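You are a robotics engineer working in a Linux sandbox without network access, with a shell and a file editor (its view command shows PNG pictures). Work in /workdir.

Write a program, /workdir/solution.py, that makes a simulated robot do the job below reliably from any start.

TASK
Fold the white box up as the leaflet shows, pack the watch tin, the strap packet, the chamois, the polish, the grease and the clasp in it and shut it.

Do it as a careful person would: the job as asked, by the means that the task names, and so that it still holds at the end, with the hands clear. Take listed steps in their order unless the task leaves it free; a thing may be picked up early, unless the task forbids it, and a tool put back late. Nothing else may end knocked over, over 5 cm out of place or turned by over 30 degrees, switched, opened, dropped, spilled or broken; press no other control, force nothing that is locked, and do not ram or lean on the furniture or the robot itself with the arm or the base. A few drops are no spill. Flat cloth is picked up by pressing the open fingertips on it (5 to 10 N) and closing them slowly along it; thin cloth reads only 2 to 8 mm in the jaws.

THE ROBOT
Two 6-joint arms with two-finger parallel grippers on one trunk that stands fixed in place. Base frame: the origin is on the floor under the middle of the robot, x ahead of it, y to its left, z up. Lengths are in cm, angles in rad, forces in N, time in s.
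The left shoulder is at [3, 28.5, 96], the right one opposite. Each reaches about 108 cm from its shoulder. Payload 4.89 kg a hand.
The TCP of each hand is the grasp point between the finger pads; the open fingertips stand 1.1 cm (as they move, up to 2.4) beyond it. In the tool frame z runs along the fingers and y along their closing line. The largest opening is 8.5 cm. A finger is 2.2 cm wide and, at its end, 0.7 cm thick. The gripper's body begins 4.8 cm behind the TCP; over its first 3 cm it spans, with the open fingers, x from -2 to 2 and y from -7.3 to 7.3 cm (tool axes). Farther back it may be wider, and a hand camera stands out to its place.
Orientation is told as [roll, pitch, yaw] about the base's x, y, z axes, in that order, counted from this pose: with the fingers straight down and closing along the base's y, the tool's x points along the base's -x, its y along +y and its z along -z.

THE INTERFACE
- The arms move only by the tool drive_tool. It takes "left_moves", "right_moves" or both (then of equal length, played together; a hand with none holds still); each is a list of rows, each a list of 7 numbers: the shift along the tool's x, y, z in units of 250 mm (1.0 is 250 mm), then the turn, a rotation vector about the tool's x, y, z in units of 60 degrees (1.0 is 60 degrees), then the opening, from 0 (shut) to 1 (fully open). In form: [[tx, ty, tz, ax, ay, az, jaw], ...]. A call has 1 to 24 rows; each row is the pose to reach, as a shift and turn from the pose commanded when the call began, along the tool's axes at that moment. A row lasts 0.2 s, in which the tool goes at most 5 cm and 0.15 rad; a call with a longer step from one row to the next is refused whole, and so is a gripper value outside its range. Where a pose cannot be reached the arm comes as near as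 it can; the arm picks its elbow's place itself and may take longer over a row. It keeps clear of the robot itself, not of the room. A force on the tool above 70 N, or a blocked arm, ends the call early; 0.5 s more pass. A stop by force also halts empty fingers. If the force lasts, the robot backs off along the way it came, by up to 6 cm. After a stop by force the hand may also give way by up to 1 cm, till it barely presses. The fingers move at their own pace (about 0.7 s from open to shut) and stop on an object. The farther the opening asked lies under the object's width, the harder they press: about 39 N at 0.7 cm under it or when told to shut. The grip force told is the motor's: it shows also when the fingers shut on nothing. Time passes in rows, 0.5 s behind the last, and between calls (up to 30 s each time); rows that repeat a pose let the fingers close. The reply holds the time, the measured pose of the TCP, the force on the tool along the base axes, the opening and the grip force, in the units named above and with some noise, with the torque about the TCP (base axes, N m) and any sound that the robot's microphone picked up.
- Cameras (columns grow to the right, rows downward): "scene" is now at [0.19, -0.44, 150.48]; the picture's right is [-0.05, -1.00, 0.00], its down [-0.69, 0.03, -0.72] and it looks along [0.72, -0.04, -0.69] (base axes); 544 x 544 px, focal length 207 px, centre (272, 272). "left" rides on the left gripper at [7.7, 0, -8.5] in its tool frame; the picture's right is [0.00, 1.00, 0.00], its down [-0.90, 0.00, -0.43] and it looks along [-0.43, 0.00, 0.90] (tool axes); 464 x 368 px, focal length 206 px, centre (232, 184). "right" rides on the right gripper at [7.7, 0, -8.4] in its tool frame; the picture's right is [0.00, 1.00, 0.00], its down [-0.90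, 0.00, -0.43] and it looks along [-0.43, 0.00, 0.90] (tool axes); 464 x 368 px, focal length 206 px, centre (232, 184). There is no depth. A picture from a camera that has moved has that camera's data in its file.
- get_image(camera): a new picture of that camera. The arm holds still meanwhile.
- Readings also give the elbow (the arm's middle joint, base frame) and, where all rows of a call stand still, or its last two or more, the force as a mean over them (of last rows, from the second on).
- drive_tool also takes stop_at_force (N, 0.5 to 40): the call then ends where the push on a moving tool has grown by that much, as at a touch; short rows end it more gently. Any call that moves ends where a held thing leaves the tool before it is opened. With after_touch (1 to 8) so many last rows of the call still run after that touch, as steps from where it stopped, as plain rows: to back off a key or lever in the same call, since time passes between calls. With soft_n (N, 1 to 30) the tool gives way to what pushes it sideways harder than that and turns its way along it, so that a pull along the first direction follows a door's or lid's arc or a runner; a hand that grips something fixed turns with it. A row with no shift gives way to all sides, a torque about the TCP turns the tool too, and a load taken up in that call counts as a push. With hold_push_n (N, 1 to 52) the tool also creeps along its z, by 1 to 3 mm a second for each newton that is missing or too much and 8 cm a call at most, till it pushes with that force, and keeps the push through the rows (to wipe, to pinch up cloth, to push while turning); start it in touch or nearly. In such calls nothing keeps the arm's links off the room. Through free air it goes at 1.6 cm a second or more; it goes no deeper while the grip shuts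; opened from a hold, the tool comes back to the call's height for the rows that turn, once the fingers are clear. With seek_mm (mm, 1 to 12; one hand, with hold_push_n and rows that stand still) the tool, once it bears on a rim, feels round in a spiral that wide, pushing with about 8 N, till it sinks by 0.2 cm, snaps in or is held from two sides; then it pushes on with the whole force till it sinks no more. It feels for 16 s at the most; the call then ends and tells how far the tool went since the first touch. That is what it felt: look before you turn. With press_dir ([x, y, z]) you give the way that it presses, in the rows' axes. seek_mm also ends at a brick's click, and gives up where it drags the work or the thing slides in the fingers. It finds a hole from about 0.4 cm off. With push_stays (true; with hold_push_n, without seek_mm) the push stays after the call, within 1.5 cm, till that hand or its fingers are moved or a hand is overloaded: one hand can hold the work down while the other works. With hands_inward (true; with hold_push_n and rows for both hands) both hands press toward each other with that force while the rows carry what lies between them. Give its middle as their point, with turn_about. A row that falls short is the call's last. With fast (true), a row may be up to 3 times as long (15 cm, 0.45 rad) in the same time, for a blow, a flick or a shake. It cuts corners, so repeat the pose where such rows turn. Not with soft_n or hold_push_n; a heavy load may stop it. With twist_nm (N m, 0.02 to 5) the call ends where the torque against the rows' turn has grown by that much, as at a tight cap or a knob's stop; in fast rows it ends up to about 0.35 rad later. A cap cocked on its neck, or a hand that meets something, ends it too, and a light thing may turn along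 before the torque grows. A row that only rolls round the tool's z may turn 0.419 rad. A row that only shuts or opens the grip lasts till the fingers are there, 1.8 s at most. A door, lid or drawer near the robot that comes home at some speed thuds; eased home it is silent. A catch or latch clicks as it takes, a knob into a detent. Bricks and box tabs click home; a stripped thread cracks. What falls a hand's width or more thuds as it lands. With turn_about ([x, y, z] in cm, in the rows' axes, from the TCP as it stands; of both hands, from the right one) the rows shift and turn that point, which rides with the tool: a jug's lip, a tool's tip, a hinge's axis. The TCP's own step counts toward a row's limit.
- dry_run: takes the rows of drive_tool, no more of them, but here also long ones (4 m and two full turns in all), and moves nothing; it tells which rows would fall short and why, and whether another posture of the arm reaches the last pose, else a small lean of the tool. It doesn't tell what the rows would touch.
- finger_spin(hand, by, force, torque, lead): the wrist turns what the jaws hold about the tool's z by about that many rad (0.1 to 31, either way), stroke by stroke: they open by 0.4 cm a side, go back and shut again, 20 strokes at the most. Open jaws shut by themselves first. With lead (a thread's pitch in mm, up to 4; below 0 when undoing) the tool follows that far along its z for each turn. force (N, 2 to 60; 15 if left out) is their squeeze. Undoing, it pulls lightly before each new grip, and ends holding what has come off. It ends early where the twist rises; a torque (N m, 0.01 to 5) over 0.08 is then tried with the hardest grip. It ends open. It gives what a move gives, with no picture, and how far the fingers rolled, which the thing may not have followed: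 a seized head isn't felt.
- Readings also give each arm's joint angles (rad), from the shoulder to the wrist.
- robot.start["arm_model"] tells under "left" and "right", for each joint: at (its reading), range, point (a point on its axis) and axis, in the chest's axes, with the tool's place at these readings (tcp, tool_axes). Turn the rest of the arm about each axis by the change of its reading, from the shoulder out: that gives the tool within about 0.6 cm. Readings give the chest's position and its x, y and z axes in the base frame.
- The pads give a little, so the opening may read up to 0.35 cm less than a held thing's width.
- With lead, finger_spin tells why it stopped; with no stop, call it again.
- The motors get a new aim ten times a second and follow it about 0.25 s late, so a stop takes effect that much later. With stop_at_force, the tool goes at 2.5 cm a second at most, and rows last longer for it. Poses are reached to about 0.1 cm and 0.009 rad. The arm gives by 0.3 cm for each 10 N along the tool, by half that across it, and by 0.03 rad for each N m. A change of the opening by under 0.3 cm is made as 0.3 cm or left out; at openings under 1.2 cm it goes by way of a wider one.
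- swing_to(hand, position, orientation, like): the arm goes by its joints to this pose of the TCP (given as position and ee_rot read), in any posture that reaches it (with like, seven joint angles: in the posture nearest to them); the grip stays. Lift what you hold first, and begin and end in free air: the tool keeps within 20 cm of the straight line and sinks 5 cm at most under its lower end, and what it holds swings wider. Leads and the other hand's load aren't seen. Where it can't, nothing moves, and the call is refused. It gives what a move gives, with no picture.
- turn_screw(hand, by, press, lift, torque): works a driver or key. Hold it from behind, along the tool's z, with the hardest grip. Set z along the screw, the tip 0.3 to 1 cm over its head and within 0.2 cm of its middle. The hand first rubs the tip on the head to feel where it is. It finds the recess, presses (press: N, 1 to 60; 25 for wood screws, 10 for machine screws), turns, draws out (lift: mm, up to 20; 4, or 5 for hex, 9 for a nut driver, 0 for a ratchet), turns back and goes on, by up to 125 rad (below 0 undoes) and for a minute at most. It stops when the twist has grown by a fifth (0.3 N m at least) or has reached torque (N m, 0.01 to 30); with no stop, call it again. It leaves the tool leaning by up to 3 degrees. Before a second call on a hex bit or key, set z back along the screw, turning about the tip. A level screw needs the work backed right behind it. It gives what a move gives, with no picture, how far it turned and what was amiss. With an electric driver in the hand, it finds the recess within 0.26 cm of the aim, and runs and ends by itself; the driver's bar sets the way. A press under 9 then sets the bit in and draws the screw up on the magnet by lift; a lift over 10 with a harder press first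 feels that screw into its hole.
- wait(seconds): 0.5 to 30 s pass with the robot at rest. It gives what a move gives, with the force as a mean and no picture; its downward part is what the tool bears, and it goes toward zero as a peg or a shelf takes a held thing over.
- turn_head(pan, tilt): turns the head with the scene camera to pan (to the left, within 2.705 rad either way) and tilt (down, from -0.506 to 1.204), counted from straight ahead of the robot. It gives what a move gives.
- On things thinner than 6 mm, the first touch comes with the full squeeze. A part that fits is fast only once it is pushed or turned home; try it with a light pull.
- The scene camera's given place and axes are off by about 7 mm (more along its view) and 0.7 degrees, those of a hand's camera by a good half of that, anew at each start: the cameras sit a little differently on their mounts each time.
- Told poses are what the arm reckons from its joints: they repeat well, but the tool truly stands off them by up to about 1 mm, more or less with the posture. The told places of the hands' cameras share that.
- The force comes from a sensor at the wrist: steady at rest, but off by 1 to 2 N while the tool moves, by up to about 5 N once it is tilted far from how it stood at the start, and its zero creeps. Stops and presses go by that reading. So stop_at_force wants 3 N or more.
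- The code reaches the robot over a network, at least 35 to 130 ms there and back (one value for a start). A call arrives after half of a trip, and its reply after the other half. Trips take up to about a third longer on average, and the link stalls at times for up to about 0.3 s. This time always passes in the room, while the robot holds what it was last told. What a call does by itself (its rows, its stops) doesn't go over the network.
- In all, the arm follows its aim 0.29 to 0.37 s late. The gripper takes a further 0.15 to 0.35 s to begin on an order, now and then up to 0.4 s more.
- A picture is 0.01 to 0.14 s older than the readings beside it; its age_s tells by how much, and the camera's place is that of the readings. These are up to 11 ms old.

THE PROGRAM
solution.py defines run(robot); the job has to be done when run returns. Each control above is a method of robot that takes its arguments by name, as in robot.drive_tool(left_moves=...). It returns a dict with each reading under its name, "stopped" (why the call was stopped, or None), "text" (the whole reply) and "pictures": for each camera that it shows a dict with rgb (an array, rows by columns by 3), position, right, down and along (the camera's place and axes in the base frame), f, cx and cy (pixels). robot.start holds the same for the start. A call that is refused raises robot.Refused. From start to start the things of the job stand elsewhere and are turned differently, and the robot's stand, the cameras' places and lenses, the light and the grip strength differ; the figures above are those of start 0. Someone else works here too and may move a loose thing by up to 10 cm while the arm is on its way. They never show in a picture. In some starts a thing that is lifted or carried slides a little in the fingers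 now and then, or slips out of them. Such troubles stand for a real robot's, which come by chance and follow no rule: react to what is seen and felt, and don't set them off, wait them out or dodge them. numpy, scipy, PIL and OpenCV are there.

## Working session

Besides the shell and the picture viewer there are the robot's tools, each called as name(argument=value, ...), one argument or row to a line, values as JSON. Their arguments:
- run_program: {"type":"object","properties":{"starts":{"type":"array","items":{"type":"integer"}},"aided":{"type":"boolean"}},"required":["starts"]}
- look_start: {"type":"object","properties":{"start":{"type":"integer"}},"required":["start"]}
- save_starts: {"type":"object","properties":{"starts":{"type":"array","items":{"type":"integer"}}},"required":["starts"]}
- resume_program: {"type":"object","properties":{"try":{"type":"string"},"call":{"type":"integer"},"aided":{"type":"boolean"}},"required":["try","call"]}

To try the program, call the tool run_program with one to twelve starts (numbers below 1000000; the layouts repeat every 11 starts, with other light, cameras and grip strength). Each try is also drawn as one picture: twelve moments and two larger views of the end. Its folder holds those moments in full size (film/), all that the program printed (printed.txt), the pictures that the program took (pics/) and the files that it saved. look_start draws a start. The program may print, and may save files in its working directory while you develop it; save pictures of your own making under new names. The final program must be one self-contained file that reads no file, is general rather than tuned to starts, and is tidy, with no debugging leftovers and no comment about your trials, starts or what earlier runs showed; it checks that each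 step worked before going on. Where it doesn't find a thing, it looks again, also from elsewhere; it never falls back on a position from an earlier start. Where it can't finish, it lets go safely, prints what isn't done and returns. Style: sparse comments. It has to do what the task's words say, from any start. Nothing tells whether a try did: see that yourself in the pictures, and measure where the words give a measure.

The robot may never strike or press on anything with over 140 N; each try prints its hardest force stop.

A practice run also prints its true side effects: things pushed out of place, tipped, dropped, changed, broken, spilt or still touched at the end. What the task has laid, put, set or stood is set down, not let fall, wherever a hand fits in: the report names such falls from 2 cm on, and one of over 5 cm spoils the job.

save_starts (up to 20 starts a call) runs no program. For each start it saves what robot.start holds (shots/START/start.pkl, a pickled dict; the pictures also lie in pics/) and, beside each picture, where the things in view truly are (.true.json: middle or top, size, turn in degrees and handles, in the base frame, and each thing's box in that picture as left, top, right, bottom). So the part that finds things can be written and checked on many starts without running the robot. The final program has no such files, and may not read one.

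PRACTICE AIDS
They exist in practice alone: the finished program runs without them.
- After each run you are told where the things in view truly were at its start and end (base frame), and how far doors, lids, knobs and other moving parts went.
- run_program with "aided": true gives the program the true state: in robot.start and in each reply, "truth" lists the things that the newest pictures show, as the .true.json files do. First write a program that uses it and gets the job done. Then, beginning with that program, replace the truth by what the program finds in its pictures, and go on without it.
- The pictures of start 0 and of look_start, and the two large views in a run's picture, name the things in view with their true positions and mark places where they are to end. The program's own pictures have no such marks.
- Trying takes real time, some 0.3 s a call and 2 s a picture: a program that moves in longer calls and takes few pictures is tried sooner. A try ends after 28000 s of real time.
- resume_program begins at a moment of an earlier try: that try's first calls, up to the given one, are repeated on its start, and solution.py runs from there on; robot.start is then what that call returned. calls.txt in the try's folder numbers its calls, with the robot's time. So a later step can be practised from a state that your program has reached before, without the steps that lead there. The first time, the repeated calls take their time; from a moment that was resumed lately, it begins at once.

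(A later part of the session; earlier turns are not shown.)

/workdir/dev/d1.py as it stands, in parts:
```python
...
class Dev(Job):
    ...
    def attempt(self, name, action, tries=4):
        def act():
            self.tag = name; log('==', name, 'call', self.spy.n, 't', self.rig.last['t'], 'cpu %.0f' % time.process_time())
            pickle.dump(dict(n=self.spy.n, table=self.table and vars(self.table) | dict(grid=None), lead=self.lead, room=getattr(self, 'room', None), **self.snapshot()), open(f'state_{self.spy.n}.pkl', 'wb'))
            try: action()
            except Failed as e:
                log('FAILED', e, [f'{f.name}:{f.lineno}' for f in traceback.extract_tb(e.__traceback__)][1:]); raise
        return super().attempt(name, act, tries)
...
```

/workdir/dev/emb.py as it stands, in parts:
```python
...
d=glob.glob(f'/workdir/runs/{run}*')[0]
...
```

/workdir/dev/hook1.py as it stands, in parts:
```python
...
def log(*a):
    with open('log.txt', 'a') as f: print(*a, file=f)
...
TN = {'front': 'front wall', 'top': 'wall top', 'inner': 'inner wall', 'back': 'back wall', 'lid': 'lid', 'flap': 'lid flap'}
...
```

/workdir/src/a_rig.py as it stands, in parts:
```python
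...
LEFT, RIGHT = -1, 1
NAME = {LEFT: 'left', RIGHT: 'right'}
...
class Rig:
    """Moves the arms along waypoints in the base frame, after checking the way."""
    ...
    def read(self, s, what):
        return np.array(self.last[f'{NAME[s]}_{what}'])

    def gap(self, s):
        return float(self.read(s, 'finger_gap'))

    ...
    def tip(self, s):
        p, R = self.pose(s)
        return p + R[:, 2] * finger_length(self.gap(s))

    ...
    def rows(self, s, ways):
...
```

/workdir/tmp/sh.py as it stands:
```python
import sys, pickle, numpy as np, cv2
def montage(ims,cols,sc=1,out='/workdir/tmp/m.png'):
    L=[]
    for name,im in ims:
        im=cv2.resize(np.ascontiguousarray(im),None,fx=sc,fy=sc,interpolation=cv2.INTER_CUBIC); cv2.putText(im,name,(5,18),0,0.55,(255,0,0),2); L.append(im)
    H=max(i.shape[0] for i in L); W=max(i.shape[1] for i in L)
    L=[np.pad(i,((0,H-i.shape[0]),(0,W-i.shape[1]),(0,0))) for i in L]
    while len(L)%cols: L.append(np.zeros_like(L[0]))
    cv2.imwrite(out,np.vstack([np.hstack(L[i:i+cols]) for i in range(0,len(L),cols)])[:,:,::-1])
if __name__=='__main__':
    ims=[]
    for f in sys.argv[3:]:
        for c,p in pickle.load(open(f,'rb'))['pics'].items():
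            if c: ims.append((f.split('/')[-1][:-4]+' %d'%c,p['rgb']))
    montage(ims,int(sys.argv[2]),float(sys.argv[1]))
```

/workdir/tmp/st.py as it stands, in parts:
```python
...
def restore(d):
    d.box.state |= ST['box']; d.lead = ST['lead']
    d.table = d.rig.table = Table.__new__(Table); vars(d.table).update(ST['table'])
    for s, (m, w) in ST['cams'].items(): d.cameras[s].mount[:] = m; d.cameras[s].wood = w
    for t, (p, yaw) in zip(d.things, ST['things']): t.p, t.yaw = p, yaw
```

```bash
cd /workdir; cat src/a_rig.py src/b_box.py
```

```text
"""Folds the white mailer box, packs six things into it and shuts the lid.

Lengths are in cm and angles in degrees. A side s is -1 for left and 1 for right. The box frame has
its origin on the table under the box's floor, u along the back hinge and v toward the lid.
"""
from collections import namedtuple
from contextlib import suppress
from functools import partial
from itertools import product

import cv2
import numpy as np
from scipy.spatial import KDTree
from scipy.spatial.transform import Rotation

LEFT, RIGHT = -1, 1
NAME = {LEFT: 'left', RIGHT: 'right'}
U, V, Z = np.eye(3)
OPEN = 8.5
norm = np.linalg.norm

# A waypoint of the TCP; step is the way per row. R or jaw None leaves it as it is.
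Way = namedtuple('Way', 'p R jaw step', defaults=(None, None, 4.5))


class Failed(Exception):
    pass


def sin(a):
    return np.sin(np.radians(a))


def cos(a):
    return np.cos(np.radians(a))


def heading(d):
    return np.degrees(np.arctan2(d[1], d[0]))


def wrap(a, period=360):
    return (a + period / 2) % period - period / 2


def unit(d):
    return d / norm(d)


def rot(w):
    return cv2.Rodrigues(np.radians(w, dtype=float))[0]


def turn_of(R):
    return Rotation.from_matrix(R).as_rotvec(degrees=True)


def frame(z, x):
    z = unit(z)
    x = unit(x - z * (x @ z))
    return np.column_stack([x, np.cross(z, x), z])


def finger_length(jaw):
    """How far the fingertips stand beyond the TCP."""
    return np.sqrt(5.75 ** 2 - (jaw / 2 - 0.57) ** 2) - 3.3


def tip_at(p, R, jaw=0, step=4.5, edge=0):
    """The waypoint that puts the fingertips' middle, or their edge at tool x = edge, on p."""
    return Way(p - R @ [edge, 0, finger_length(jaw)], R, jaw, step)


def eye_at(place, target, up=-U, jaw=OPEN):
    """The waypoint from which the hand's camera sees the target clear of the fingers."""
    R = frame(target - place, up) @ rot(13.5 * V)
    return Way(place - R @ [7.7, 0, -8.5], R, jaw)


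def hand_balls(way):
    tip, half = finger_length(way.jaw), way.jaw / 2
    rods = [([0, 0, -26.7], [0, 0, -10.5], 4, 6), ([7.7, 0, -10], [4, 0, -12], 3, 2), ([0, -3, -7], [0, 3, -7], 2.1, 3)]
    for k in (-1, 1):
        rods += [([0, k * (half + 0.2), tip - 0.8], [0, k * (half + 0.4), tip - 4], 1.1, 4),
                 ([0, k * (half + 1.6), tip - 5.3], [0, k * (4.2 + 0.14 * way.jaw), -6.6], 1.9, 3)]
    return np.vstack([np.linspace([*way.p + way.R @ a, r], [*way.p + way.R @ b, r], n) for a, b, r, n in rods])


def clearance(balls, obstacles):
    return np.min(obstacles.query(balls[:, :3])[0] - balls[:, 3])


class Arm:
    JOINTS = [0, 1, 3, 4, 5, 6]
    LINK_BALLS = 31

    def __init__(self, model, chest):
        self.axes = np.array([unit(np.array(model['axis'][k])) for k in self.JOINTS])
        self.points = np.array(model['point'])[self.JOINTS] + chest
        self.zero = np.array(model['at'])[self.JOINTS]
        self.limits = np.array(model['range'])[self.JOINTS].T
        self.tcp = np.add(model['tcp'], chest)
        self.tool = Rotation.from_matrix(np.transpose(model['tool_axes'])).as_matrix()

    def forward(self, q):
        R, t, points, axes = np.eye(3), np.zeros(3), [], []
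        for axis, point, angle in zip(self.axes, self.points, q - self.zero):
            points.append(R @ point + t)
            axes.append(R @ axis)
            Q = rot(axis * np.degrees(angle))
            R, t = R @ Q, R @ (point - Q @ point) + t
        return R @ self.tcp + t, R @ self.tool, np.array(points), np.array(axes)

    def inverse(self, way, q):
        """The joint angles near q that reach the waypoint, or None."""
        for _ in range(40):
            p, R, points, axes = self.forward(q)
            miss = np.r_[way.p - p, 30 * np.radians(turn_of(way.R @ R.T))]
            if norm(miss) < 0.03:
                break
            J = np.vstack([np.cross(axes, p - points).T, 30 * axes.T])
            dq = np.linalg.solve(J.T @ J + 0.5 * np.eye(6), J.T @ miss)
            q = np.clip(q + dq * min(1, 0.3 / np.abs(dq).max()), *self.limits)
        return q if norm(miss) < 0.3 else None

    def balls(self, q, jaw):
        """Rows of (x, y, z, radius) that fill the links and then the hand."""
        p, R, (_, _, elbow, wrist1, wrist2, _), _ = self.forward(q)
        wrist3, side = p - R[:, 2] * 24.2, unit(wrist2 - wrist1)
        rods = [(elbow - side * 3, elbow + side * 15, 6.3, 4), (elbow, wrist1, 4.3, 9),
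                (wrist1 - side * 2, wrist2, 4.2, 5), (wrist2 - unit(wrist3 - wrist2) * 2.5, wrist3, 4.2, 5)]
        return np.vstack([*(np.linspace([*a, r], [*b, r], n) for a, b, r, n in rods), hand_balls(Way(p, R, jaw))])


class Rig:
    """Moves the arms along waypoints in the base frame, after checking the way."""

    def __init__(self, robot):
        self.robot, self.last = robot, robot.start
        self.table, self.laden, self.clicks = None, False, 0
        self.arms = {s: Arm(self.last['arm_model'][NAME[s]], self.last['chest position']) for s in NAME}
        self.aim = {s: Way(*self.pose(s), min(OPEN, self.gap(s))) for s in NAME}

    def read(self, s, what):
        return np.array(self.last[f'{NAME[s]}_{what}'])

    def gap(self, s):
        return float(self.read(s, 'finger_gap'))

    def joints(self, s):
        return self.read(s, 'joint angles')[Arm.JOINTS]

    def pose(self, s):
        turn = Rotation.from_euler('xyz', self.read(s, 'ee_rot')).as_matrix()
        return self.read(s, 'position'), turn @ np.diag([-1.0, 1, -1])

    def tip(self, s):
        p, R = self.pose(s)
        return p + R[:, 2] * finger_length(self.gap(s))

    def sync(self, s):
        self.aim[s] = Way(*self.pose(s), self.aim[s].jaw)

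    def shifted(self, s, by, jaw=None, step=4.5):
        return Way(self.aim[s].p + by, None, jaw, step)

    def rows(self, s, ways):
        rows, old = [], self.aim[s]
        for way in ways:
            new = Way(way.p, old.R if way.R is None else way.R, old.jaw if way.jaw is None else way.jaw)
            turn = turn_of(new.R @ old.R.T)
            n = max(1, int(np.ceil(max(norm(new.p - old.p) / way.step, norm(turn) / 8) - 1e-6)))
            rows += [Way(old.p + (new.p - old.p) * f, rot(turn * f) @ old.R, new.jaw) for f in np.arange(1, n + 1) / n]
            old = new
        return rows

    def plan(self, paths):
        rows = {s: self.rows(s, ways) for s, ways in paths.items()}
        n = max(map(len, rows.values()))
        return {s: r + r[-1:] * (n - len(r)) for s, r in rows.items()}, n

    def balls(self):
        return {s: self.arms[s].balls(self.joints(s), self.gap(s)) for s in NAME}

    def hindrance(self, paths, room=-0.5, obstacles=None):
        """Why the arms cannot follow these paths, or None."""
        rows, n = self.plan(paths)
        q, balls = {s: self.joints(s) for s in NAME}, self.balls()
        for i in range(n):
            for s in rows:
                q[s] = self.arms[s].inverse(rows[s][i], q[s])
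                if q[s] is None:
                    return f'the {NAME[s]} arm does not reach there'
                balls[s] = self.arms[s].balls(q[s], rows[s][i].jaw)
                if self.table and self.table.height_over(balls[s][:Arm.LINK_BALLS]) < max(0, room):
                    return f'the {NAME[s]} arm would meet the table'
                if obstacles and clearance(balls[s], obstacles) < -0.5:
                    return f'something is in the way of the {NAME[s]} arm'
            a, b = balls[LEFT][:, None], balls[RIGHT][None]
            if (norm(a[..., :3] - b[..., :3], axis=2) - a[..., 3] - b[..., 3]).min() < room:
                return 'the arms would meet'
        return None

    def move(self, paths, **options):
        """Plays the hands' paths together. Returns False if a touch that was asked for ended them."""
        why = self.hindrance(paths)
        if why:
            raise Failed(why)
        rows, n = self.plan(paths)
        for i in range(0, n, 24):
            why = self.drive({s: r[i:i + 24] for s, r in rows.items()}, options)
            if why and 'left the tool' in why and not self.laden:
                done = min(i + max(1, int(why.split()[3]) - 1), n - 1)
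                return self.move({s: r[done:] for s, r in rows.items()}, **options)
            if why and 'as was asked' in why:
                return False
            if why:
                raise Failed(why)
        return True

    def drive(self, rows, options):
        moves = {}
        for s, part in rows.items():
            p, R = self.aim[s][:2]
            moves[NAME[s] + '_moves'] = [
                np.r_[R.T @ (row.p - p) / 25, turn_of(R.T @ row.R) / 60, np.clip(row.jaw / OPEN, 0, 1)].tolist()
                for row in part]
        try:
            self.last = self.robot.drive_tool(**moves, **options)
        except self.robot.Refused as refusal:
            raise Failed(str(refusal))
        self.clicks += sum(line.count('click') for line in self.last['text'].splitlines() if line.startswith('heard'))
        why = self.last['stopped']
        for s, part in rows.items():
            self.aim[s] = part[-1]
            p, R = self.pose(s)
            if 'hold_push_n' in options:
                give = R @ (R.T @ self.read(s, 'contact_force') * [0.015, 0.015, 0.03])
                self.aim[s] = Way(p - give, R, part[-1].jaw)
            elif why or norm(p - part[-1].p) > 2.5 or norm(turn_of(R.T @ part[-1].R)) > 5:
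                why = why or f'the {NAME[s]} hand fell short of its aim'
                self.sync(s)
        return why

    def go(self, s, *ways, **options):
        return self.move({s: ways}, **options)

    def route(self, s, way, obstacles, then=()):
        """Waypoints through free air to the way, or None. The wrist may have to turn the long way round."""
        here, turn = self.aim[s], turn_of(way.R @ self.aim[s].R.T)[2]
        detours = [[Way((here.p + way.p) / 2 + Z * lift, rot(Z * by) @ here.R, way.jaw)]
                   for lift in (3, 14) for by in (turn / 2, turn / 2 - np.sign(turn) * 180)]
        for detour in [[], *detours]:
            if not self.hindrance({s: [*detour, way, *then]}, 1, obstacles):
                return [*detour, way, way]
        return None

    def grip(self, s, jaw):
        self.go(s, self.shifted(s, 0, jaw))

    def rise(self, s, height, jaw=None):
        self.go(s, self.shifted(s, Z * height, jaw))
        self.sync(s)

    def press(self, s, force, rows=6, jaw=None, **options):
        options.setdefault('press_dir', (self.aim[s].R.T @ -Z).tolist())
        self.go(s, *[self.shifted(s, 0, jaw)] * rows, hold_push_n=force, **options)


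HALF_U, HALF_V, WALL, CARD = 10.15, 8.65, 4.8, 0.3
TOP, LID, FLAP = 0.72, 16.25, 4.3


def mirrored(*half):
    return [*half] + [(-u, v) for u, v in half[::-1]]


def blank_panels():
    """name: (parent, a point of the hinge, the way the panel runs from it, outline), all laid flat."""
    panels = {
        'floor': (None, (0, 0), (0, 1), mirrored((10.15, -8.68), (10.15, 8.68))),
        'front': ('floor', (0, -8.68), (0, -1), mirrored((10.3, -13.6), (10.3, -8.53))),
        'top': ('front', (0, -13.45), (0, -1), mirrored((9.87, -14.3), (9.87, -13.3))),
        'inner': ('top', (0, -14.15), (0, -1), mirrored((9.68, -18.83), (9.87, -14.15))),
        'back': ('floor', (0, 8.68), (0, 1), mirrored((10.3, 8.53), (10.3, 13.6))),
        'lid': ('back', (0, 13.45), (0, 1), mirrored((9.85, 13.3), (9.85, 29.89))),
        'flap': ('lid', (0, 29.74), (0, 1), mirrored((9.37, 29.59), (8.12, 33.85)))}
    tab = np.array([(3.85, -18.83), (7.45, -18.83), (7.45, -19.14), (3.85, -19.14)])
    side = np.array([(10.0, -8.47), (15.02, -8.47), (15.02, 8.47), (10.0, 8.47)])
    wing = np.array([(9.7, 13.9), (11.3, 14.7), (12.5, 16), (13.35, 17.6), (13.78, 19), (13.78, 27.58), (9.7, 29.25)])
    for s in NAME:
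        panels['tab', s] = ('inner', (0, -18.83), (0, -1), tab * (s, 1))
        panels['side', s] = ('floor', (s * 10.15, 0), (s, 0), side * (s, 1))
        panels['wing', s] = ('lid', (s * 9.7, 0), (s, 0), wing * (s, 1))
        for e, end in ((-1, 14.4), (1, 13.92)):
            ear = np.array([(10.4, 8.32), (14.83, 8.32), (14.83, end - 1.9), (13.82, end), (10.4, end)])
            panels['ear', s, e] = (('side', s), (0, e * 8.32), (0, e), ear * (s, e))
    return panels


PANELS = blank_panels()


class Box:
    """The box's place and the angles of its hinges, each named after the panel that it carries."""

    def __init__(self, x, y, z, yaw):
        self.state = dict.fromkeys(PANELS, 0.0) | dict(x=x, y=y, z=z, yaw=yaw)

    def changed(self, values):
        box = Box(0, 0, 0, 0)
        box.state = self.state | values
        return box

    @property
    def origin(self):
        return np.array([self.state[k] for k in 'xyz'])

    @property
    def axes(self):
        return rot(Z * self.state['yaw'])

    def world(self, p):
        return self.origin + np.asarray(p) @ self.axes.T

    def local(self, p):
        return (p - self.origin) @ self.axes

    def frame(self, z, x):
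        return self.axes @ frame(z, x)

    def at(self, p, R, jaw=0, step=4.5, edge=0):
        return tip_at(self.world(p), R, jaw, step, edge)

    def eye(self, place, target, up=-V):
        return eye_at(self.world(place), self.world(target), self.axes @ up)

    def placements(self):
        """The turns and shifts that take each panel from the flat blank to where it is."""
        placed = {}
        for name, (parent, hinge, runs, _) in PANELS.items():
            R, t = placed.get(parent) or (self.axes, self.origin)
            Q, hinge = rot(np.array([runs[1], -runs[0], 0]) * self.state[name]), np.array([*hinge, CARD / 2])
            placed[name] = R @ Q, t + R @ (hinge - Q @ hinge)
        return [np.array(column) for column in zip(*placed.values())]

    def locate(self, panels, points):
        R, t = self.placements()
        return np.einsum('kij,kj->ki', R[panels], points) + t[panels]

    def solids(self):
        """The corners of each panel."""
        return [np.array([(*p, z) for z in (0, CARD) for p in panel[3]]) @ R.T + t
                for panel, R, t in zip(PANELS.values(), *self.placements())]
```

```bash
cd /workdir; cat src/c_sight.py; cat src/z_run.txt; cat dev/d1.py dev/tr.py dev/m_all.py dev/emb.py tmp/rv.py mk.sh; ls runs/061_start304 runs/061_start304/film; sed -n 190,220p runs/061_start304/calls.txt | cut -c1-220
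```

```text
def sample(image, px):
    """The image's values at the pixel positions px."""
    px = np.asarray(px, np.float32)
    values = cv2.remap(image, px.reshape(len(px), -1, 2), None, cv2.INTER_LINEAR, borderValue=0)
    return values.reshape(px.shape[:-1] + image.shape[2:])


def fill(mask, corners):
    cv2.fillConvexPoly(mask, cv2.convexHull(np.int32(np.clip(corners, -2000, 4000) * 16)), 1, shift=4)


def disc(radius):
    return cv2.getStructuringElement(cv2.MORPH_ELLIPSE, (2 * int(radius) + 1,) * 2)


def ramp(x, zero, one):
    return np.clip((x - zero) / (one - zero), 0, 1)


def rim_samples():
    """Points along the panels' outlines: the panel's number, the point and the outline's normal."""
    samples = []
    for number, panel in enumerate(PANELS.values()):
        corners = np.array([(*p, 0) for p in panel[3]])
        for a, b in zip(corners, np.roll(corners, 1, axis=0)):
            normal = np.cross(unit(b - a), Z)
            normal *= np.sign(normal @ (a - corners.mean(axis=0)))
            n = int(norm(b - a) / 0.6)
            samples += [(number, a + (b - a) * (k + 1) / (n + 1), normal) for k in range(n)]
    return [np.array(column) for column in zip(*samples)]


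RIM_PANEL, RIM_POINT, RIM_NORMAL = rim_samples()
Edges = namedtuple('Edges', 'panel point px normal')


class Camera:
    """mount corrects a camera's told place (cm) and axes (degrees) and tells how far bright things
    bleed outward (pixels). wood is the colour in which it shows the table."""

    def __init__(self):
        self.mount, self.wood = np.zeros(7), None


class View:
    """A picture, with the robot's own parts masked out and its tints counted from the table's."""

    def __init__(self, picture, camera, balls):
        rgb = np.asarray(picture['rgb'], np.float32)
        self.place, self.mount = np.array(picture['position']), camera.mount
        self.axes = np.column_stack([picture[k] for k in ('right', 'down', 'along')])
        self.f, self.centre = picture['f'], np.array([picture['cx'], picture['cy']]) - 0.5
        self.free = np.ones(rgb.shape[:2], np.float32)
        for ball in balls:
            self.hide(ball)
        light = np.log(cv2.GaussianBlur(rgb, (0, 0), 0.7) + 5)
        if camera.wood is None:
            camera.wood = np.median(light[np.abs(light[..., 0] - light[..., 2] - 0.55) < 0.25], axis=0)
        red, green, blue = cv2.split(light - camera.wood)
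        self.red, self.yellow, self.light = red - green, green - blue, green
        self.white = rgb[..., 2] - cv2.GaussianBlur(rgb[..., 0] - rgb[..., 2], (0, 0), 0.5).clip(0)
        self.slope = np.dstack(np.gradient(blue)[::-1]) * self.free[..., None]
        self.brown = ramp(red - blue, -0.27, -0.15) * self.free
        self.pale = ramp(blue, -0.25, 0.1) * (self.free - self.brown)

    def lettered(self):
        """Where something pale has edges in all directions, as print has."""
        gx, gy = cv2.split(self.slope * (self.free - self.brown)[..., None])
        xx, xy, yy = (cv2.GaussianBlur(square, (0, 0), 3) for square in (gx * gx, gx * gy, gy * gy))
        weakest = np.sqrt(np.maximum(0, (xx + yy) / 2 - np.hypot((xx - yy) / 2, xy)))
        return self.pale * ramp(self.light, -0.3, 0.1) * ramp(weakest, 0.01, 0.03)

    def hide(self, ball):
        to = ball[:3] - self.place
        if norm(to) > ball[3] + 1.5:
            ring = np.array([(cos(a), sin(a), 0) for a in range(0, 360, 30)]) @ frame(to, U + V + Z).T
            seen = (to + ring * ball[3] / np.sqrt(1 - (ball[3] / norm(to)) ** 2)) @ self.axes
            if seen[:, 2].max() > 1:
                cover = np.zeros(self.free.shape, np.uint8)
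                fill(cover, seen[:, :2] / np.maximum(seen[:, 2:], 0.5) * self.f + self.centre)
                self.free[cover > 0] = 0

    def project(self, points):
        seen = (points - self.place - self.axes @ self.mount[:3]) @ self.axes @ rot(self.mount[3:6])
        return seen[..., :2] / np.maximum(seen[..., 2:], 0.5) * self.f + self.centre

    def on_plane(self, points, z):
        """Where the lines of sight through the points meet the height z."""
        return self.place + (points - self.place) * ((z - self.place[2]) / (points[:, 2:] - self.place[2]))

    def outline(self, box):
        """Where the outline of the box's white faces should show. The card's cut edges are brown."""
        R, t = box.placements()
        face = CARD * (np.einsum('ki,ki->k', self.place - t, R[:, :, 2]) > CARD / 2)
        mask = np.zeros(np.multiply(self.free.shape, 2), np.uint8)
        for corners, top in zip(box.solids(), face > 0):
            fill(mask, self.project(np.split(corners, 2)[int(top)]) * 2)
        point = RIM_POINT + np.outer(face[RIM_PANEL], Z)
        px, along, out = (self.project(box.locate(RIM_PANEL, point + 0.05 * d))
                          for d in (0, np.cross(RIM_NORMAL, Z), RIM_NORMAL))
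        normal = (along - px)[:, ::-1] * [1, -1]
        normal *= (np.sign(np.sum(normal * (out - px), axis=1)) / (norm(normal, axis=1) + 1e-9))[:, None]
        across = px[:, None] + normal[:, None] * np.array([-4, -2, 1.2, 4.5])[:, None]
        keep = (sample(mask, across * 2) == [1, 1, 0, 0]).all(axis=1) & (sample(self.free, across) > 0.99).all(axis=1)
        return Edges(RIM_PANEL[keep], point[keep], px[keep], normal[keep])

    def match(self, box, reach):
        """The outline's points, moved to the nearest steps from card to something darker, and which have one."""
        edges = self.outline(box)
        if len(edges.px) < 2:
            return edges, np.zeros(len(edges.px), bool)
        offsets = np.arange(-reach - 3, reach + 3.1, 0.5)
        line = edges.px[:, None] + edges.normal[:, None] * offsets[:, None]
        along = edges.normal[:, None, ::-1] * [1, -1]
        white = sum(sample(self.white, line + along * k) for k in (-1, 0, 1)) / 3
        inside, outside = np.minimum(white[:, :-12], white[:, 2:-10]), np.maximum(white[:, 12:], white[:, 10:-2])
        good = (inside - outside > 0.2 * inside) & (sample(self.pale, line)[:, :-12] > 0.5)
        good &= sample(self.free, line)[:, 12:] > 0.99
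        slope = white[:, 3:-7] - white[:, 7:-3]
        strength = slope[:, 1:-1] * good * (slope[:, 1:-1] >= np.maximum(slope[:, :-2], slope[:, 2:]))
        rows, best = np.arange(len(white)), strength.argmax(axis=1)
        before, at, after = (slope[rows, best + k] for k in range(3))
        shift = offsets[best + 6] + 0.25 * (after - before) / np.maximum(2 * at - before - after, 1e-3)
        return edges._replace(px=edges.px + edges.normal * shift[:, None]), strength[rows, best] > 0

    def misfit(self, box, edges):
        seen = self.project(box.locate(edges.panel, edges.point))
        return np.sum((edges.px - seen) * edges.normal, axis=1) - self.mount[6]

    def contrast(self, box):
        """How much of the outline has card inside it and table outside, less that which has table inside."""
        edges = self.outline(box)
        if len(edges.px) < 2:
            return 0
        line = edges.px[:, None] + edges.normal[:, None] * np.array([-5, -2.5, 2.5, 5])[:, None]
        return np.sum(sample(self.pale, line) @ [1, 1, -1, -1] + sample(self.brown, line) @ [-2.5, -1.5, 1, 1])

    def rim_score(self, box, panel):
        """How much of the panel's upper rim lies along edges in the picture."""
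        mine = RIM_PANEL == list(PANELS).index(panel)
        a, b = (box.locate(RIM_PANEL[mine], RIM_POINT[mine] + Z * CARD / 2 + k * np.cross(RIM_NORMAL[mine], Z))
                for k in (-0.3, 0.3))
        height, a, b = a[:, 2] - box.state['z'], self.project(a), self.project(b)
        length = norm(b - a, axis=1) + 1e-9
        along = (b - a) / length[:, None]
        normal = along[:, ::-1] * [1, -1]
        slope = sample(self.slope, (a + b)[:, None] / 2 + normal[:, None] * np.linspace(-1.5, 1.5, 5)[:, None])
        across, lengthwise = (np.abs(np.einsum('kij,kj->ki', slope, d)) for d in (normal, along))
        weight = (height > 0.4 * height.max()) * np.minimum(length / 3, 1)
        return np.tanh(np.maximum(across - 2 * lengthwise, 0).mean(axis=1) / 0.05) @ weight


PLACE = dict(x=3, y=3, yaw=5)
MOUNT_DOUBT = np.array([0.4, 0.4, 0.4, 0.4, 0.4, 0.4, 0.2])


def fit(box, views, doubt, mounts=(), reaches=(9, 5, 3, 2)):
    """Refines the entries of the box's state that doubt names, and the given camera mounts, so that
    the outline meets the pictures' edges. Returns the share of the outline that does."""
    names = list(doubt)
    spread = np.concatenate([[doubt[k] for k in names]] + [MOUNT_DOUBT] * len(mounts))
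    prior = np.concatenate([[box.state[k] for k in names]] + [np.zeros(7)] * len(mounts))
    values = np.concatenate([prior[:len(names)], *mounts])

    def misfit(values):
        box.state.update(zip(names, values))
        for mount, new in zip(mounts, values[len(names):].reshape(-1, 7)):
            mount[:] = new
        return np.concatenate([view.misfit(box, edges) for view, (edges, _) in zip(views, matches)])

    for reach in reaches:
        matches = [view.match(box, reach) for view in views]
        found = np.concatenate([ok for _, ok in matches])
        J = np.column_stack([misfit(values + d) for d in np.eye(len(values)) * 0.01])
        error = misfit(values)
        J, step = (J - error[:, None]) / 0.01, np.zeros(len(values))
        for scale in (1, 0.5, 0.3, 0.25, 0.25):
            weight = found / (1 + ((error + J @ step) / (scale * reach)) ** 2) ** 2
            step = -np.linalg.solve(J.T * weight @ J + np.diag(spread ** -2.0),
                                    J.T * weight @ error + (values - prior) / spread ** 2)
        values = values + step
        error = misfit(values)
    return np.sum(found & (np.abs(error) < 1)) / max(len(error), 60)


def measure(box, views, panel, angles):
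    """Sets the panel to that of the angles at which it shows best, with a bias for the expected ones."""
    def score(a):
        bias = 1 + 0.7 * ramp(abs(a - box.state[panel]), 45, 20)
        return bias * sum(view.rim_score(box.changed({panel: a}), panel) for view in views)

    box.state[panel] = max(angles, key=score)


def measure_lid(box, views):
    choices = [dict(back=back, lid=lid) for back in range(0, 96, 5) for lid in range(0, 101, 5)
               if -50 < back - lid < 70]
    box.state |= max(choices, key=lambda angles: sum(v.contrast(box.changed(angles)) for v in views))


class Grid:
    """A square patch of a level plane."""

    def __init__(self, middle, half, cell):
        self.middle, self.cell, self.corner = np.array(middle), cell, np.subtract(middle[:2], half)
        steps = np.arange(0, 2 * half + cell / 2, cell)
        self.points = np.stack(np.meshgrid(self.corner[0] + steps, self.corner[1] + steps, middle[2]), -1)[:, :, 0]

    def px(self, points):
        return (np.asarray(points)[..., :2] - self.corner) / self.cell

    def lay(self, view, image):
        return sample(image, view.project(self.points))

    def mean(self, views, image):
        """The mean of the views' images, each counting by how sharply it shows the place."""
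        total = weights = 0
        for view in views:
            to = view.place - self.points
            weight = self.lay(view, view.free) * (to[..., 2] / norm(to, axis=2) ** 2 * 40) ** 4
            total, weights = total + weight * self.lay(view, image(view)), weights + weight
        return np.float32(total / (weights + 1e-6))

    def mask(self, solids):
        mask = np.zeros(self.points.shape[:2], np.uint8)
        for corners in solids:
            fill(mask, self.px(corners))
        return mask


def search(box, views, turns, radius):
    """Moves the box to where its outline shows best, within the radius, and tells how well."""
    ground, patch = Grid(box.origin, radius + 45, 0.5), Grid(box.origin, 45, 0.5)
    groups = [[view] for view in views] if any(box.state[name] for name in PANELS) else [views]
    evidence = [ground.mean(group, lambda v: v.pale - v.brown) for group in groups]
    best = -np.inf
    for turn in turns:
        solids, score = box.changed(dict(yaw=box.state['yaw'] + turn)).solids(), 0
        for group, seen in zip(groups, evidence):
            mask = patch.mask(group[0].on_plane(corners, box.state['z']) for corners in solids)
            band = 2.0 * mask - cv2.erode(mask, disc(3)) - cv2.dilate(mask, disc(3))
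            score += cv2.matchTemplate(seen, np.float32(band), cv2.TM_CCORR)
        _, top, _, at = cv2.minMaxLoc(score)
        if top > best:
            best, move = top, dict(zip(('x', 'y', 'yaw'), (*np.multiply(at, 0.5) - radius, turn)))
    box.state.update({k: box.state[k] + by for k, by in move.items()})
    return best


def run(robot):
    Job(robot).run()

import time, traceback
class Dev(Job):
    """Logs, and compares with the truth when there is one."""
    upto = None
    def __init__(self, robot):
        self.spy = Spy(robot); super().__init__(self.spy); self.meta = []; self.tag = ''
    def steps(self): return super().steps()[:self.upto]
    def snapshot(self): return dict(box=dict(self.box.state), things=[(t.p if t.p is None else t.p.copy(), t.yaw) for t in self.things], cams={s: (c.mount.copy(), c.wood) for s, c in self.cameras.items()})
    def view(self, s):
        v = super().view(s)
        self.meta.append(dict(n=self.spy.n, s=s, tag=self.tag, by=[f.name for f in traceback.extract_stack()[-5:-1]], balls=np.vstack([*self.rig.balls().values()]), truth={k: self.spy.truth[k] for k in self.spy.seen}, **self.snapshot()))
        return v
    def attempt(self, name, action, tries=4):
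        def act():
            self.tag = name; log('==', name, 'call', self.spy.n, 't', self.rig.last['t'], 'cpu %.0f' % time.process_time())
            pickle.dump(dict(n=self.spy.n, table=self.table and vars(self.table) | dict(grid=None), lead=self.lead, room=getattr(self, 'room', None), **self.snapshot()), open(f'state_{self.spy.n}.pkl', 'wb'))
            try: action()
            except Failed as e:
                log('FAILED', e, [f'{f.name}:{f.lineno}' for f in traceback.extract_tb(e.__traceback__)][1:]); raise
        return super().attempt(name, act, tries)
    def err(self):
        if 'white box' not in self.spy.seen: return ''
        t = self.spy.box(); st = self.box.state
        return 'err %s %.1f ' % (self.box.axes.T @ (self.box.origin - [t['x'], t['y'], 74]), wrap(st['yaw'] - t['yaw'])) + ' '.join(f'{short(k)}={st[k]:.0f}/{v:.0f}' for k, v in t.items() if k in PANELS and abs(v - st[k]) > 3.5)
    def look(self, pose, hands, panels=()):
        try: return super().look(pose, hands, panels)
        finally:
            st = self.box.state
            log(' look', self.spy.n, pose.__name__, 'q %.2f' % self.quality, '%.1f %.1f %.1f' % (st['x'], st['y'], st['yaw']), *[f'{short(k)}={st[k]:.0f}' for k in [*panels] + ['back'] * ('lid' in panels)], self.err())
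    def explore(self):
        super().explore()
        log(' q %.2f' % self.quality, fmt(self.box.state), self.table.low, self.table.high, self.err(), *[c.mount for c in self.cameras.values()])
        for t in self.things: self.tell(t)
    def tell(self, t):
        x = self.spy.truth.get(t.name)
        log('  ', t.name, self.spy.n, 'score %.2f' % t.score, t.p, *([t.p[:2] - x['centre'][:2], 0 if t.round else round(wrap(t.yaw - x['yaw'], 180))] if x else []), 'off %.2f' % self.misplaced(t) if self.misplaced(t) < 5 else '')
    def sight(self, thing, s):
        super().sight(thing, s); self.tell(thing)
    def convey(self, thing, plan, adjust=None):
        log('   convey', NAME[plan.s], 'tilt %.0f' % np.degrees(np.arccos(-plan.grasp.R[2, 2])), 'jaw', plan.grasp.jaw, 'turn %.0f' % plan.turn, 'to', plan.carry[-1].p, len(plan.carry))
        super().convey(thing, plan, adjust)
_fit = fit
Q = []
def fit(*a, **k):
    Q.append(_fit(*a, **k)); return Q[-1]
Dev.quality = property(lambda self: Q[-1] if Q else 0, lambda self, v: None)
_expect = Dev.expect
def expect(self, panels, *a):
    if panels == ['front']: log('  front q', np.array(Q[-2:]), 'clicks', self.rig.clicks, self.err())
    _expect(self, panels, *a)
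Dev.expect = expect
_find = Thing.find
def find(self, *a):
    self.score = _find(self, *a); return self.score
Thing.find = find
_hold = Porter.holding
def holding(self, s):
    log('    grip', self.rig.gap(s), self.rig.read(s, 'grasp_force')); return _hold(self, s)
Porter.holding = holding
_touch = Folder.touch_floor
def touch(self, s, u, v, lean):
    _touch(self, s, u, v, lean); log('    touch', lean, self.rig.tip(s)[2].round(2), self.rig.read(s, 'contact_force'))
Folder.touch_floor = touch
def run(robot):
    d = Dev(robot)
    try: main(d)
    finally: pickle.dump(d.meta, open('meta.pkl', 'wb')); log('end', d.spy.n, d.rig.last['t'], 'cpu %.0f' % time.process_time())
_drive = Rig.drive
def trace(d):
    def drive(self, rows, options):
        why = _drive(self, rows, options); s = RIGHT; T = d.spy.truth; b = d.box
        f, t, i = (T['white box ' + TN[k]]['now'] if 'white box ' + TN[k] in T else np.nan for k in ('front', 'top', 'inner'))
        tab = [0, -8.68, .15] + 4.77 * outward(f) + .7 * outward(f + t) + 4.99 * outward(f + t + i)
        R = b.axes.T @ self.pose(s)[1]
        log(d.spy.n, options.get('hold_push_n', '-'), b.local(self.tip(s)), 'lean %.0f' % np.degrees(np.arccos(-R[2, 2])), 'gap', self.gap(s), 'g%.0f' % self.read(s, 'grasp_force'), 'F', (self.read(s, 'contact_force') @ b.axes).round(0), 'M', (self.read(s, 'torque') @ b.axes)[:2], '%.1f %.1f %.1f' % (f, t, i), 'tab', tab[1:])
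        return why
    Rig.drive = drive
def main(d):
    seat = Folder.seat_tabs
    def seat2(self, s):
        trace(d)
        try: seat(self, s)
        finally: Rig.drive = _drive
    Folder.seat_tabs = seat2
    d.run()
import sys,pickle,glob,base64
sys.path.insert(0,'/workdir'); run,n=sys.argv[1],int(sys.argv[2])
d=glob.glob(f'/workdir/runs/{run}*')[0]
meta=pickle.load(open(d+'/meta.pkl','rb')); m=[m for m in meta if m['n']>n][0]
sn=max(int(f.split('_')[-1][:-4]) for f in glob.glob(d+'/state_*.pkl') if int(f.split('_')[-1][:-4])<=n)
st=pickle.load(open(f'{d}/state_{sn}.pkl','rb'))
nxt=[x for x in meta if x['n']>m['n']][0]['box']
st['box']=m['box']|{k:nxt[k] for k in ('x','y','yaw')}
st['table']={k:v for k,v in st['table'].items() if k in('z','low','high','edge','obstacles')}; st['room']=None
print("ST=pickle.loads(__import__('base64').b64decode(%r))"%base64.b64encode(pickle.dumps(st)).decode())
print('''def restore(d):
    d.box.state |= ST['box']; d.lead = ST['lead']
    d.table = d.rig.table = Table.__new__(Table); vars(d.table).update(ST['table'])
    for s, (m, w) in ST['cams'].items(): d.cameras[s].mount[:] = m; d.cameras[s].wood = w
    for t, (p, yaw) in zip(d.things, ST['things']): t.p, t.yaw = p, yaw
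''')
import sys,glob,time,json,pickle; sys.path[:0]=['/workdir','/workdir/tmp']
from solution import *
from sh import montage
from PIL import Image
class Run:
    def __init__(s,name):
        s.dir=sorted(glob.glob(f'/workdir/runs/{name}*'))[0]; s.meta={m['n']:m for m in pickle.load(open(s.dir+'/meta.pkl','rb'))}
        s.last=list(s.meta.values())[-1]; F=[f for f in sorted(glob.glob(s.dir+'/pics/*.png')) if '/000_' not in f]; assert len(F)>=len(s.meta),(len(F),len(s.meta)); s.files=dict(zip(s.meta,F[len(F)-len(s.meta):]))
    def pic(s,n):
        m=s.meta[n]; f=s.files[n]; assert NAME[m['s']] in f; j=json.load(open(f[:-3]+'json'))
        j['rgb']=np.array(Image.open(f).convert('RGB')); return j
    def view(s,n):
        m=s.meta[n]; c=Camera(); c.mount,c.wood=s.last['cams'][m['s']]; p=s.pic(n)
        v=View(p,c,m['balls']); v.rgb=np.float32(p['rgb']); return v
    def box(s,n,after=False):
        ns=sorted(s.meta); k=ns.index(n)
        if after:
            while k+1<len(ns) and s.meta[ns[k]]['box']==s.meta[n]['box']: k+=1
        b=Box(0,0,0,0); b.state=dict(s.meta[ns[k]]['box']); return b
def draw(v,box,sc=2):
    im=cv2.resize((v.rgb*(0.5+0.5*v.free[...,None])).astype(np.uint8),None,fx=sc,fy=sc,interpolation=cv2.INTER_CUBIC)
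    e,ok=v.match(box,2); o=v.outline(box); r=v.misfit(box,e)
    for p,k,x in zip(o.px,ok,r): cv2.circle(im,tuple(np.int32((p+0.5)*sc*16-8)),int(9*sc),(0,255,0) if k and abs(x)<1 else (255,255,0) if k else (255,0,0),-1,cv2.LINE_AA,4)
    return im
if __name__=='__main__':
    r=Run(sys.argv[1]); sc=float(sys.argv[2])
    montage([(a,draw(r.view(int(a)),r.box(int(a),True),sc)) if a[0]!='r' else (a,cv2.resize(r.pic(int(a[1:]))['rgb'],None,fx=sc,fy=sc,interpolation=cv2.INTER_CUBIC)) for a in sys.argv[4:]],int(sys.argv[3]))
#!/bin/sh
cd /workdir; cat src/*.py dev/hook1.py "$@" > solution.py
runs/061_start304:
calls.txt
film
film.png
log.txt
meta.pkl
pics
printed.txt
solution.py
state_0.pkl
state_121.pkl
state_138.pkl
state_155.pkl
state_190.pkl
state_214.pkl
state_236.pkl
state_249.pkl
state_272.pkl
state_291.pkl
state_31.pkl
state_311.pkl
state_330.pkl
state_34.pkl
state_349.pkl
state_368.pkl
state_387.pkl
state_45.pkl
state_56.pkl
state_96.pkl

runs/061_start304/film:
00_0s.png
01_26s.png
02_66s.png
03_90s.png
04_131s.png
05_171s.png
06_247s.png
07_315s.png
08_443s.png
09_553s.png
10_723s.png
11_784s.png
190 383.0 s get_image
191 384.2 s drive_tool
192 385.6 s drive_tool
193 385.6 s get_image
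194 389.4 s drive_tool
195 390.7 s drive_tool
196 392.0 s drive_tool
197 396.2 s drive_tool
198 397.6 s drive_tool
199 399.3 s drive_tool
200 404.2 s drive_tool
201 405.1 s drive_tool
202 407.6 s drive_tool
203 409.1 s drive_tool
204 410.3 s drive_tool
205 414.2 s drive_tool
206 416.3 s drive_tool
207 419.8 s drive_tool
208 423.3 s drive_tool
209 424.6 s drive_tool
210 427.9 s drive_tool
211 428.0 s get_image
212 428.1 s get_image
213 433.5 s drive_tool
214 435.6 s drive_tool
215 436.8 s drive_tool
216 439.1 s drive_tool
217 439.1 s get_image
218 443.0 s drive_tool
219 444.3 s drive_tool
220 445.6 s drive_tool
```

```bash
cd /workdir; cat dev/hook1.py; cat runs/061_start304/printed.txt | head -20; python3 tmp/rv.py 061_start304 1 3 r193 r211 r212 r217
```

```text
import pickle, os, sys
AM = {'left': {'at': [0.22201, 0.49009, 0.0, 1.38754, 1.87623, 1.57132, 0.22131], 'range': [[-2.96706, 2.96706], [-1.65806, 1.95477], [0.0, 0.0], [0.03491, 2.86234], [-1.15192, 4.76475], [-2.96706, 2.96706], [-3.05433, 3.05433]], 'point': [[6.0, 42.0, 0.0], [2.96, 28.54, 0.0], [2.96, 28.54, 0.0], [25.36, 36.91, 37.5], [61.81, 28.68, 25.65], [59.02, 16.29, 25.65], [68.76, 14.1, 15.63]], 'axis': [[0.0, 0.0, -1.0], [0.2202, 0.9755, 0.0], [0.0, 0.0, 0.0], [0.2202, 0.9755, 0.0], [-0.2202, -0.9755, 0.0], [0.9755, -0.2202, -0.0015], [0.0014, -0.0008, 1.0]], 'slides': [False, False, False, False, False, False, False], 'tcp': [68.74, 14.11, 1.43], 'tool_axes': [[-1.0, 0.0007, 0.0014], [0.0007, 1.0, 0.0008], [-0.0014, 0.0008, -1.0]]}, 'right': {'at': [-0.12619, -0.12252, 0.0, 1.91794, 1.79594, 1.57149, -0.12601], 'range': [[-2.96706, 2.96706], [-1.65806, 1.95477], [0.0, 0.0], [0.03491, 2.86234], [-1.15192, 4.76475], [-2.96706, 2.96706], [-3.05433, 3.05433]], 'point': [[6.0, -42.0, 0.0], [7.74, -28.31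, 0.0], [7.74, -28.31, 0.0], [0.93, -40.65, 42.18], [38.84, -45.46, 33.45], [40.44, -32.86, 33.45], [50.37, -34.13, 23.46]], 'axis': [[0.0, 0.0, 1.0], [0.1259, 0.992, 0.0], [0.0, 0.0, 0.0], [0.1259, 0.992, 0.0], [-0.1259, -0.992, 0.0], [-0.992, 0.1259, -0.0006], [0.0005, -0.0008, -1.0]], 'slides': [False, False, False, False, False, False, False], 'tcp': [50.38, -34.14, 9.25], 'tool_axes': [[-1.0, 0.0002, -0.0005], [0.0002, 1.0, -0.0008], [0.0005, -0.0008, -1.0]]}}
def log(*a):
    with open('log.txt', 'a') as f: print(*a, file=f)
np.set_printoptions(suppress=True, precision=2, linewidth=200)
TN = {'front': 'front wall', 'top': 'wall top', 'inner': 'inner wall', 'back': 'back wall', 'lid': 'lid', 'flap': 'lid flap'}
for s_ in NAME:
    TN['side', s_] = NAME[s_] + ' side'; TN['wing', s_] = NAME[s_] + ' lid wing'
    for e_, n_ in ((-1, 'front'), (1, 'back')): TN['ear', s_, e_] = f'{NAME[s_]} {n_} ear'
def short(k): return k if isinstance(k, str) else k[0][0].upper() + ''.join('LR'[x > 0] if i == 0 else 'fb'[x > 0] for i, x in enumerate(k[1:]))
class Spy:
    """Wraps the robot: keeps the truth and counts calls."""
    def __init__(s, robot):
        s.r = robot; s.start = dict(robot.start); s.start.setdefault('arm_model', AM); s.truth = {}; s.seen = set(); s.n = 0
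        s.fake = getattr(type(robot), 'fake', False); s.Refused = robot.Refused; s.note(robot.start)
    def note(s, r):
        for t in r.get('truth') or []: s.truth[t['name']] = t; s.seen.add(t['name'])
    def __getattr__(s, k):
        def f(**kw):
            s.n += 1
            if k != 'get_image': s.seen = set()
            r = getattr(s.r, k)(**kw); s.note(r)
            if r.get('stopped') and 'as was asked' not in r['stopped']: log('  stopped', s.n, r['stopped'][:75])
            for l in r.get('text', '').splitlines():
                if l.startswith('heard'): log('  ', l)
            return r
        return f
    def box(s):
        t = s.truth['white box']; yaw = t['yaw']
        for n in ('front wall', 'back wall'):
            if 'white box ' + n in s.seen:
                a = np.array(s.truth['white box ' + n]['axis']) * (1 if n == 'back wall' else -1)
                if abs(a[2]) < 0.02: yaw += wrap(heading(a) - yaw) / 2; break
        st = dict(x=t['centre'][0], y=t['centre'][1], z=74.0, yaw=yaw)
        return st | {k: s.truth['white box ' + n]['now'] for k, n in TN.items() if 'white box ' + n in s.seen}
def fmt(st): return ' '.join(f'{short(k)}={v:.2f}' if k in ('x', 'y', 'z', 'yaw') else f'{short(k)}={v:.0f}' for k, v in st.items() if abs(v) > 1.5 or k == 'y')
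Trying to raise the back wall and the lid: the box does not show as it should.
The box is folded, packed and shut.
```

View /workdir/tmp/m.png

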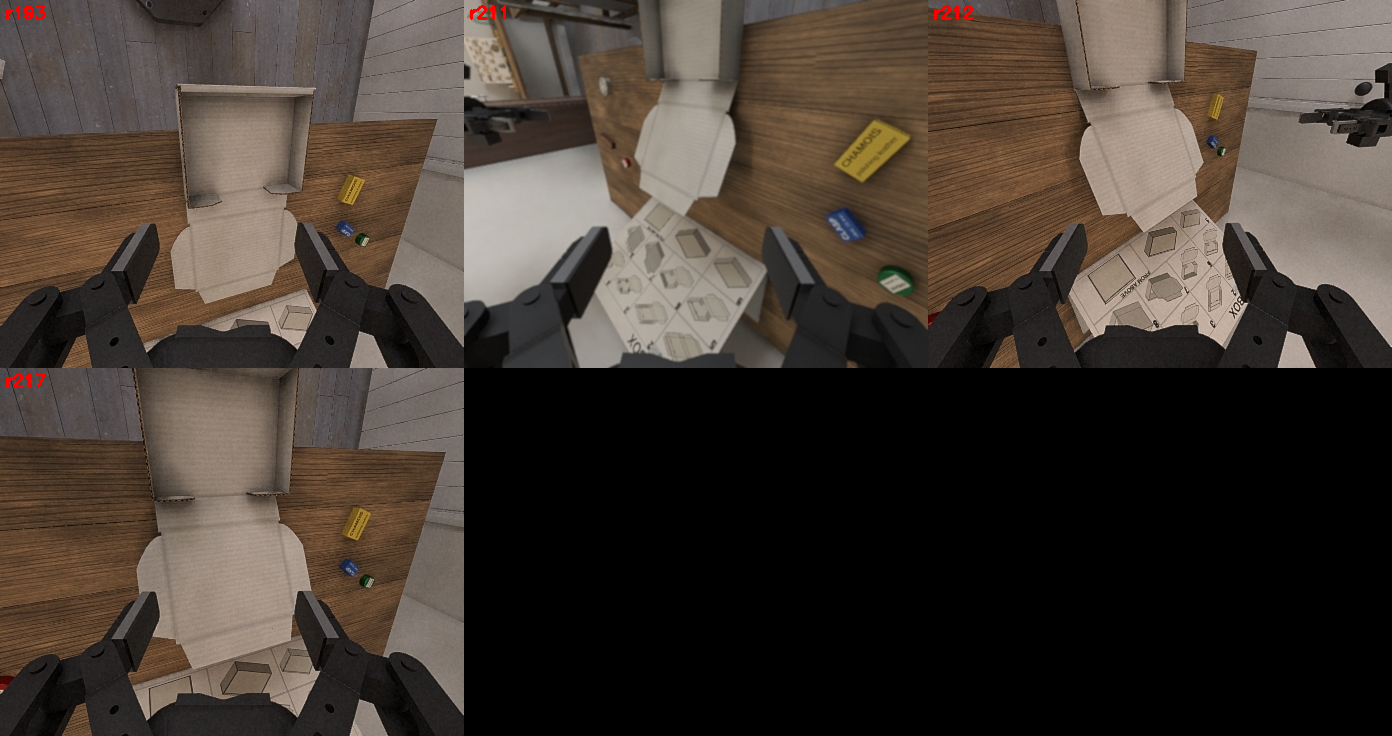

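```bash
cd /workdir; python3 dev/emb.py 061_start304 190 > tmp/st.py
cat > dev/m_lid.py <<'E'
_drive0 = Rig.drive
def trace2(d):
    def drive(self, rows, options):
        why = _drive0(self, rows, options); T = d.spy.truth; b = d.box
        g = lambda k: T['white box ' + TN[k]]['now'] if 'white box ' + TN[k] in T else np.nan
        log(d.spy.n, [NAME[s] for s in rows], len(list(rows.values())[0]), *[x for s in (RIGHT, LEFT) for x in ('|', self.tip(s), 'gap', self.gap(s), 'g%.0f' % self.read(s, 'grasp_force'), self.read(s, 'contact_force').round(0), self.read(s, 'torque'))], 'box', T['white box']['centre'], T['white box']['yaw'], 'back %.0f lid %.0f' % (g('back'), g('lid')))
        return why
    Rig.drive = drive
def main(d):
    restore(d); trace2(d)
    d.attempt('lid', d.raise_lid, 1)
E
./mk.sh dev/d1.py tmp/st.py dev/m_lid.py; python3 -c "import solution"
```

```text
(no output)
```

resume_program(
  try="061_start304",
  call=190,
  aided=true,
)

```text
start 304: the program ran to its end; ended at 430 s after 22 calls; force stops 0; side effects: none; picture: runs/062_start304/film.png
truly, at the start (base frame, cm): white box middle [80.0, -16.5, 74.1], turned 20.0 degrees; watch tin middle [69.3, -40.9, 75.1], turned 115.0 degrees; white box inside top [79.9, -16.4, 74.3], turned 20.0 degrees; strap packet middle [89.1, -53.3, 74.9], turned 77.0 degrees; chamois middle [86.5, 20.1, 74.8], turned 157.0 degrees; polish middle [94.5, -39.4, 74.9], turned 37.0 degrees; grease middle [94.9, 4.8, 74.9], turned -38.0 degrees; clasp middle [84.6, 27.1, 74.8], turned -130.0 degrees; white box left front ear middle [72.0, -31.4, 74.1], turned to -0.0 degrees (shut 90.0, open 0.0); white box left side middle [68.2, -20.8, 74.1], turned to 0.0 degrees (shut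 90.0, open 0.0); white box inner wall middle [85.6, -32.1, 74.1], turned to -0.0 degrees (shut 90.0, open 0.0); white box wall top middle [84.7, -29.6, 74.1], turned to -0.0 degrees (shut 90.0, open 0.0); white box left back ear middle [64.5, -10.4, 74.1], turned to 0.0 degrees (shut 90.0, open 0.0)
truly, at the end (base frame, cm): white box middle [70.0, -0.1, 74.1], turned -91.0 degrees; watch tin middle [69.3, -45.0, 75.1], turned 111.0 degrees; white box inside top [70.2, -0.1, 74.3], turned -91.0 degrees; strap packet middle [89.1, -53.3, 74.9], turned 77.0 degrees; chamois middle [74.2, 26.5, 74.8], turned 159.0 degrees; polish middle [94.5, -39.4, 74.9], turned 37.0 degrees; grease middle [89.5, 34.0, 74.9], turned -21.0 degrees; clasp middle [84.6, 27.1, 74.8], turned -130.0 degrees; white box right lid wing middle [85.0, -11.9, 85.2], turned to 0.2 degrees (shut 90.0, open 0.0); white box left lid wing middle [85.3, 11.2, 85.3], turned to 1.5 degrees (shut 90.0, open 0.0); white box right side middle [69.9, -10.3, 76.6], turned to 89.5 degrees (shut 90.0, open 0.0); white box left side middle [70.2, 9.9, 76.6], turned to 91.6 degrees (shut 90.0, open 0.0); white box lid flap middle [88.5, -0.4, 94.5], turned to 0.0 degrees (shut 90.0, open 0.0); white box right back ear middle [78.3, -7.7, 76.6], turned to 89.3 degrees (shut 90.0, open 0.0); white box left back ear middle [78.4, 7.1, 76.5], turned to 90.1 degrees (shut 90.0, open 0.0); white box lid middle [85.1, -0.4, 84.9], turned to 30.5 degrees (shut 90.0, open 0.0)
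truly, parts that move: white box left front ear turns from 90 (shut) to 0 (open) degrees: -0 at the start, -27.2 to 154.7 on the way, 89.6 at the end; white box left side turns from 90 (shut) to 0 (open) degrees: 0 at the start, 0 to 147.3 on the way, 91.6 at the end; white box inner wall turns from 90 (shut) to 0 (open) degrees: -0 at the start, -0 to 110.7 on the way, 88.5 at the end; white box wall top turns from 90 (shut) to 0 (open) degrees: -0 at the start, -0 to 92.1 on the way, 90.7 at the end; white box left back ear turns from 90 (shut) to 0 (open) degrees: 0 at the start, -27.2 to 169.2 on the way, 90.1 at the end; white box lid flap turns from 90 (shut) to 0 (open) degrees: 0 at the start, 0 to 0 on the way, 0 at the end; white box front wall turns from 90 (shut) to 0 (open) degrees: -0 at the start, -0.3 to 90.5 on the way, 89.4 at the end; white box back wall turns from 90 (shut) to 0 (open) degrees: -0 at the start, -0.6 to -0 on the way, 0 at the end
```

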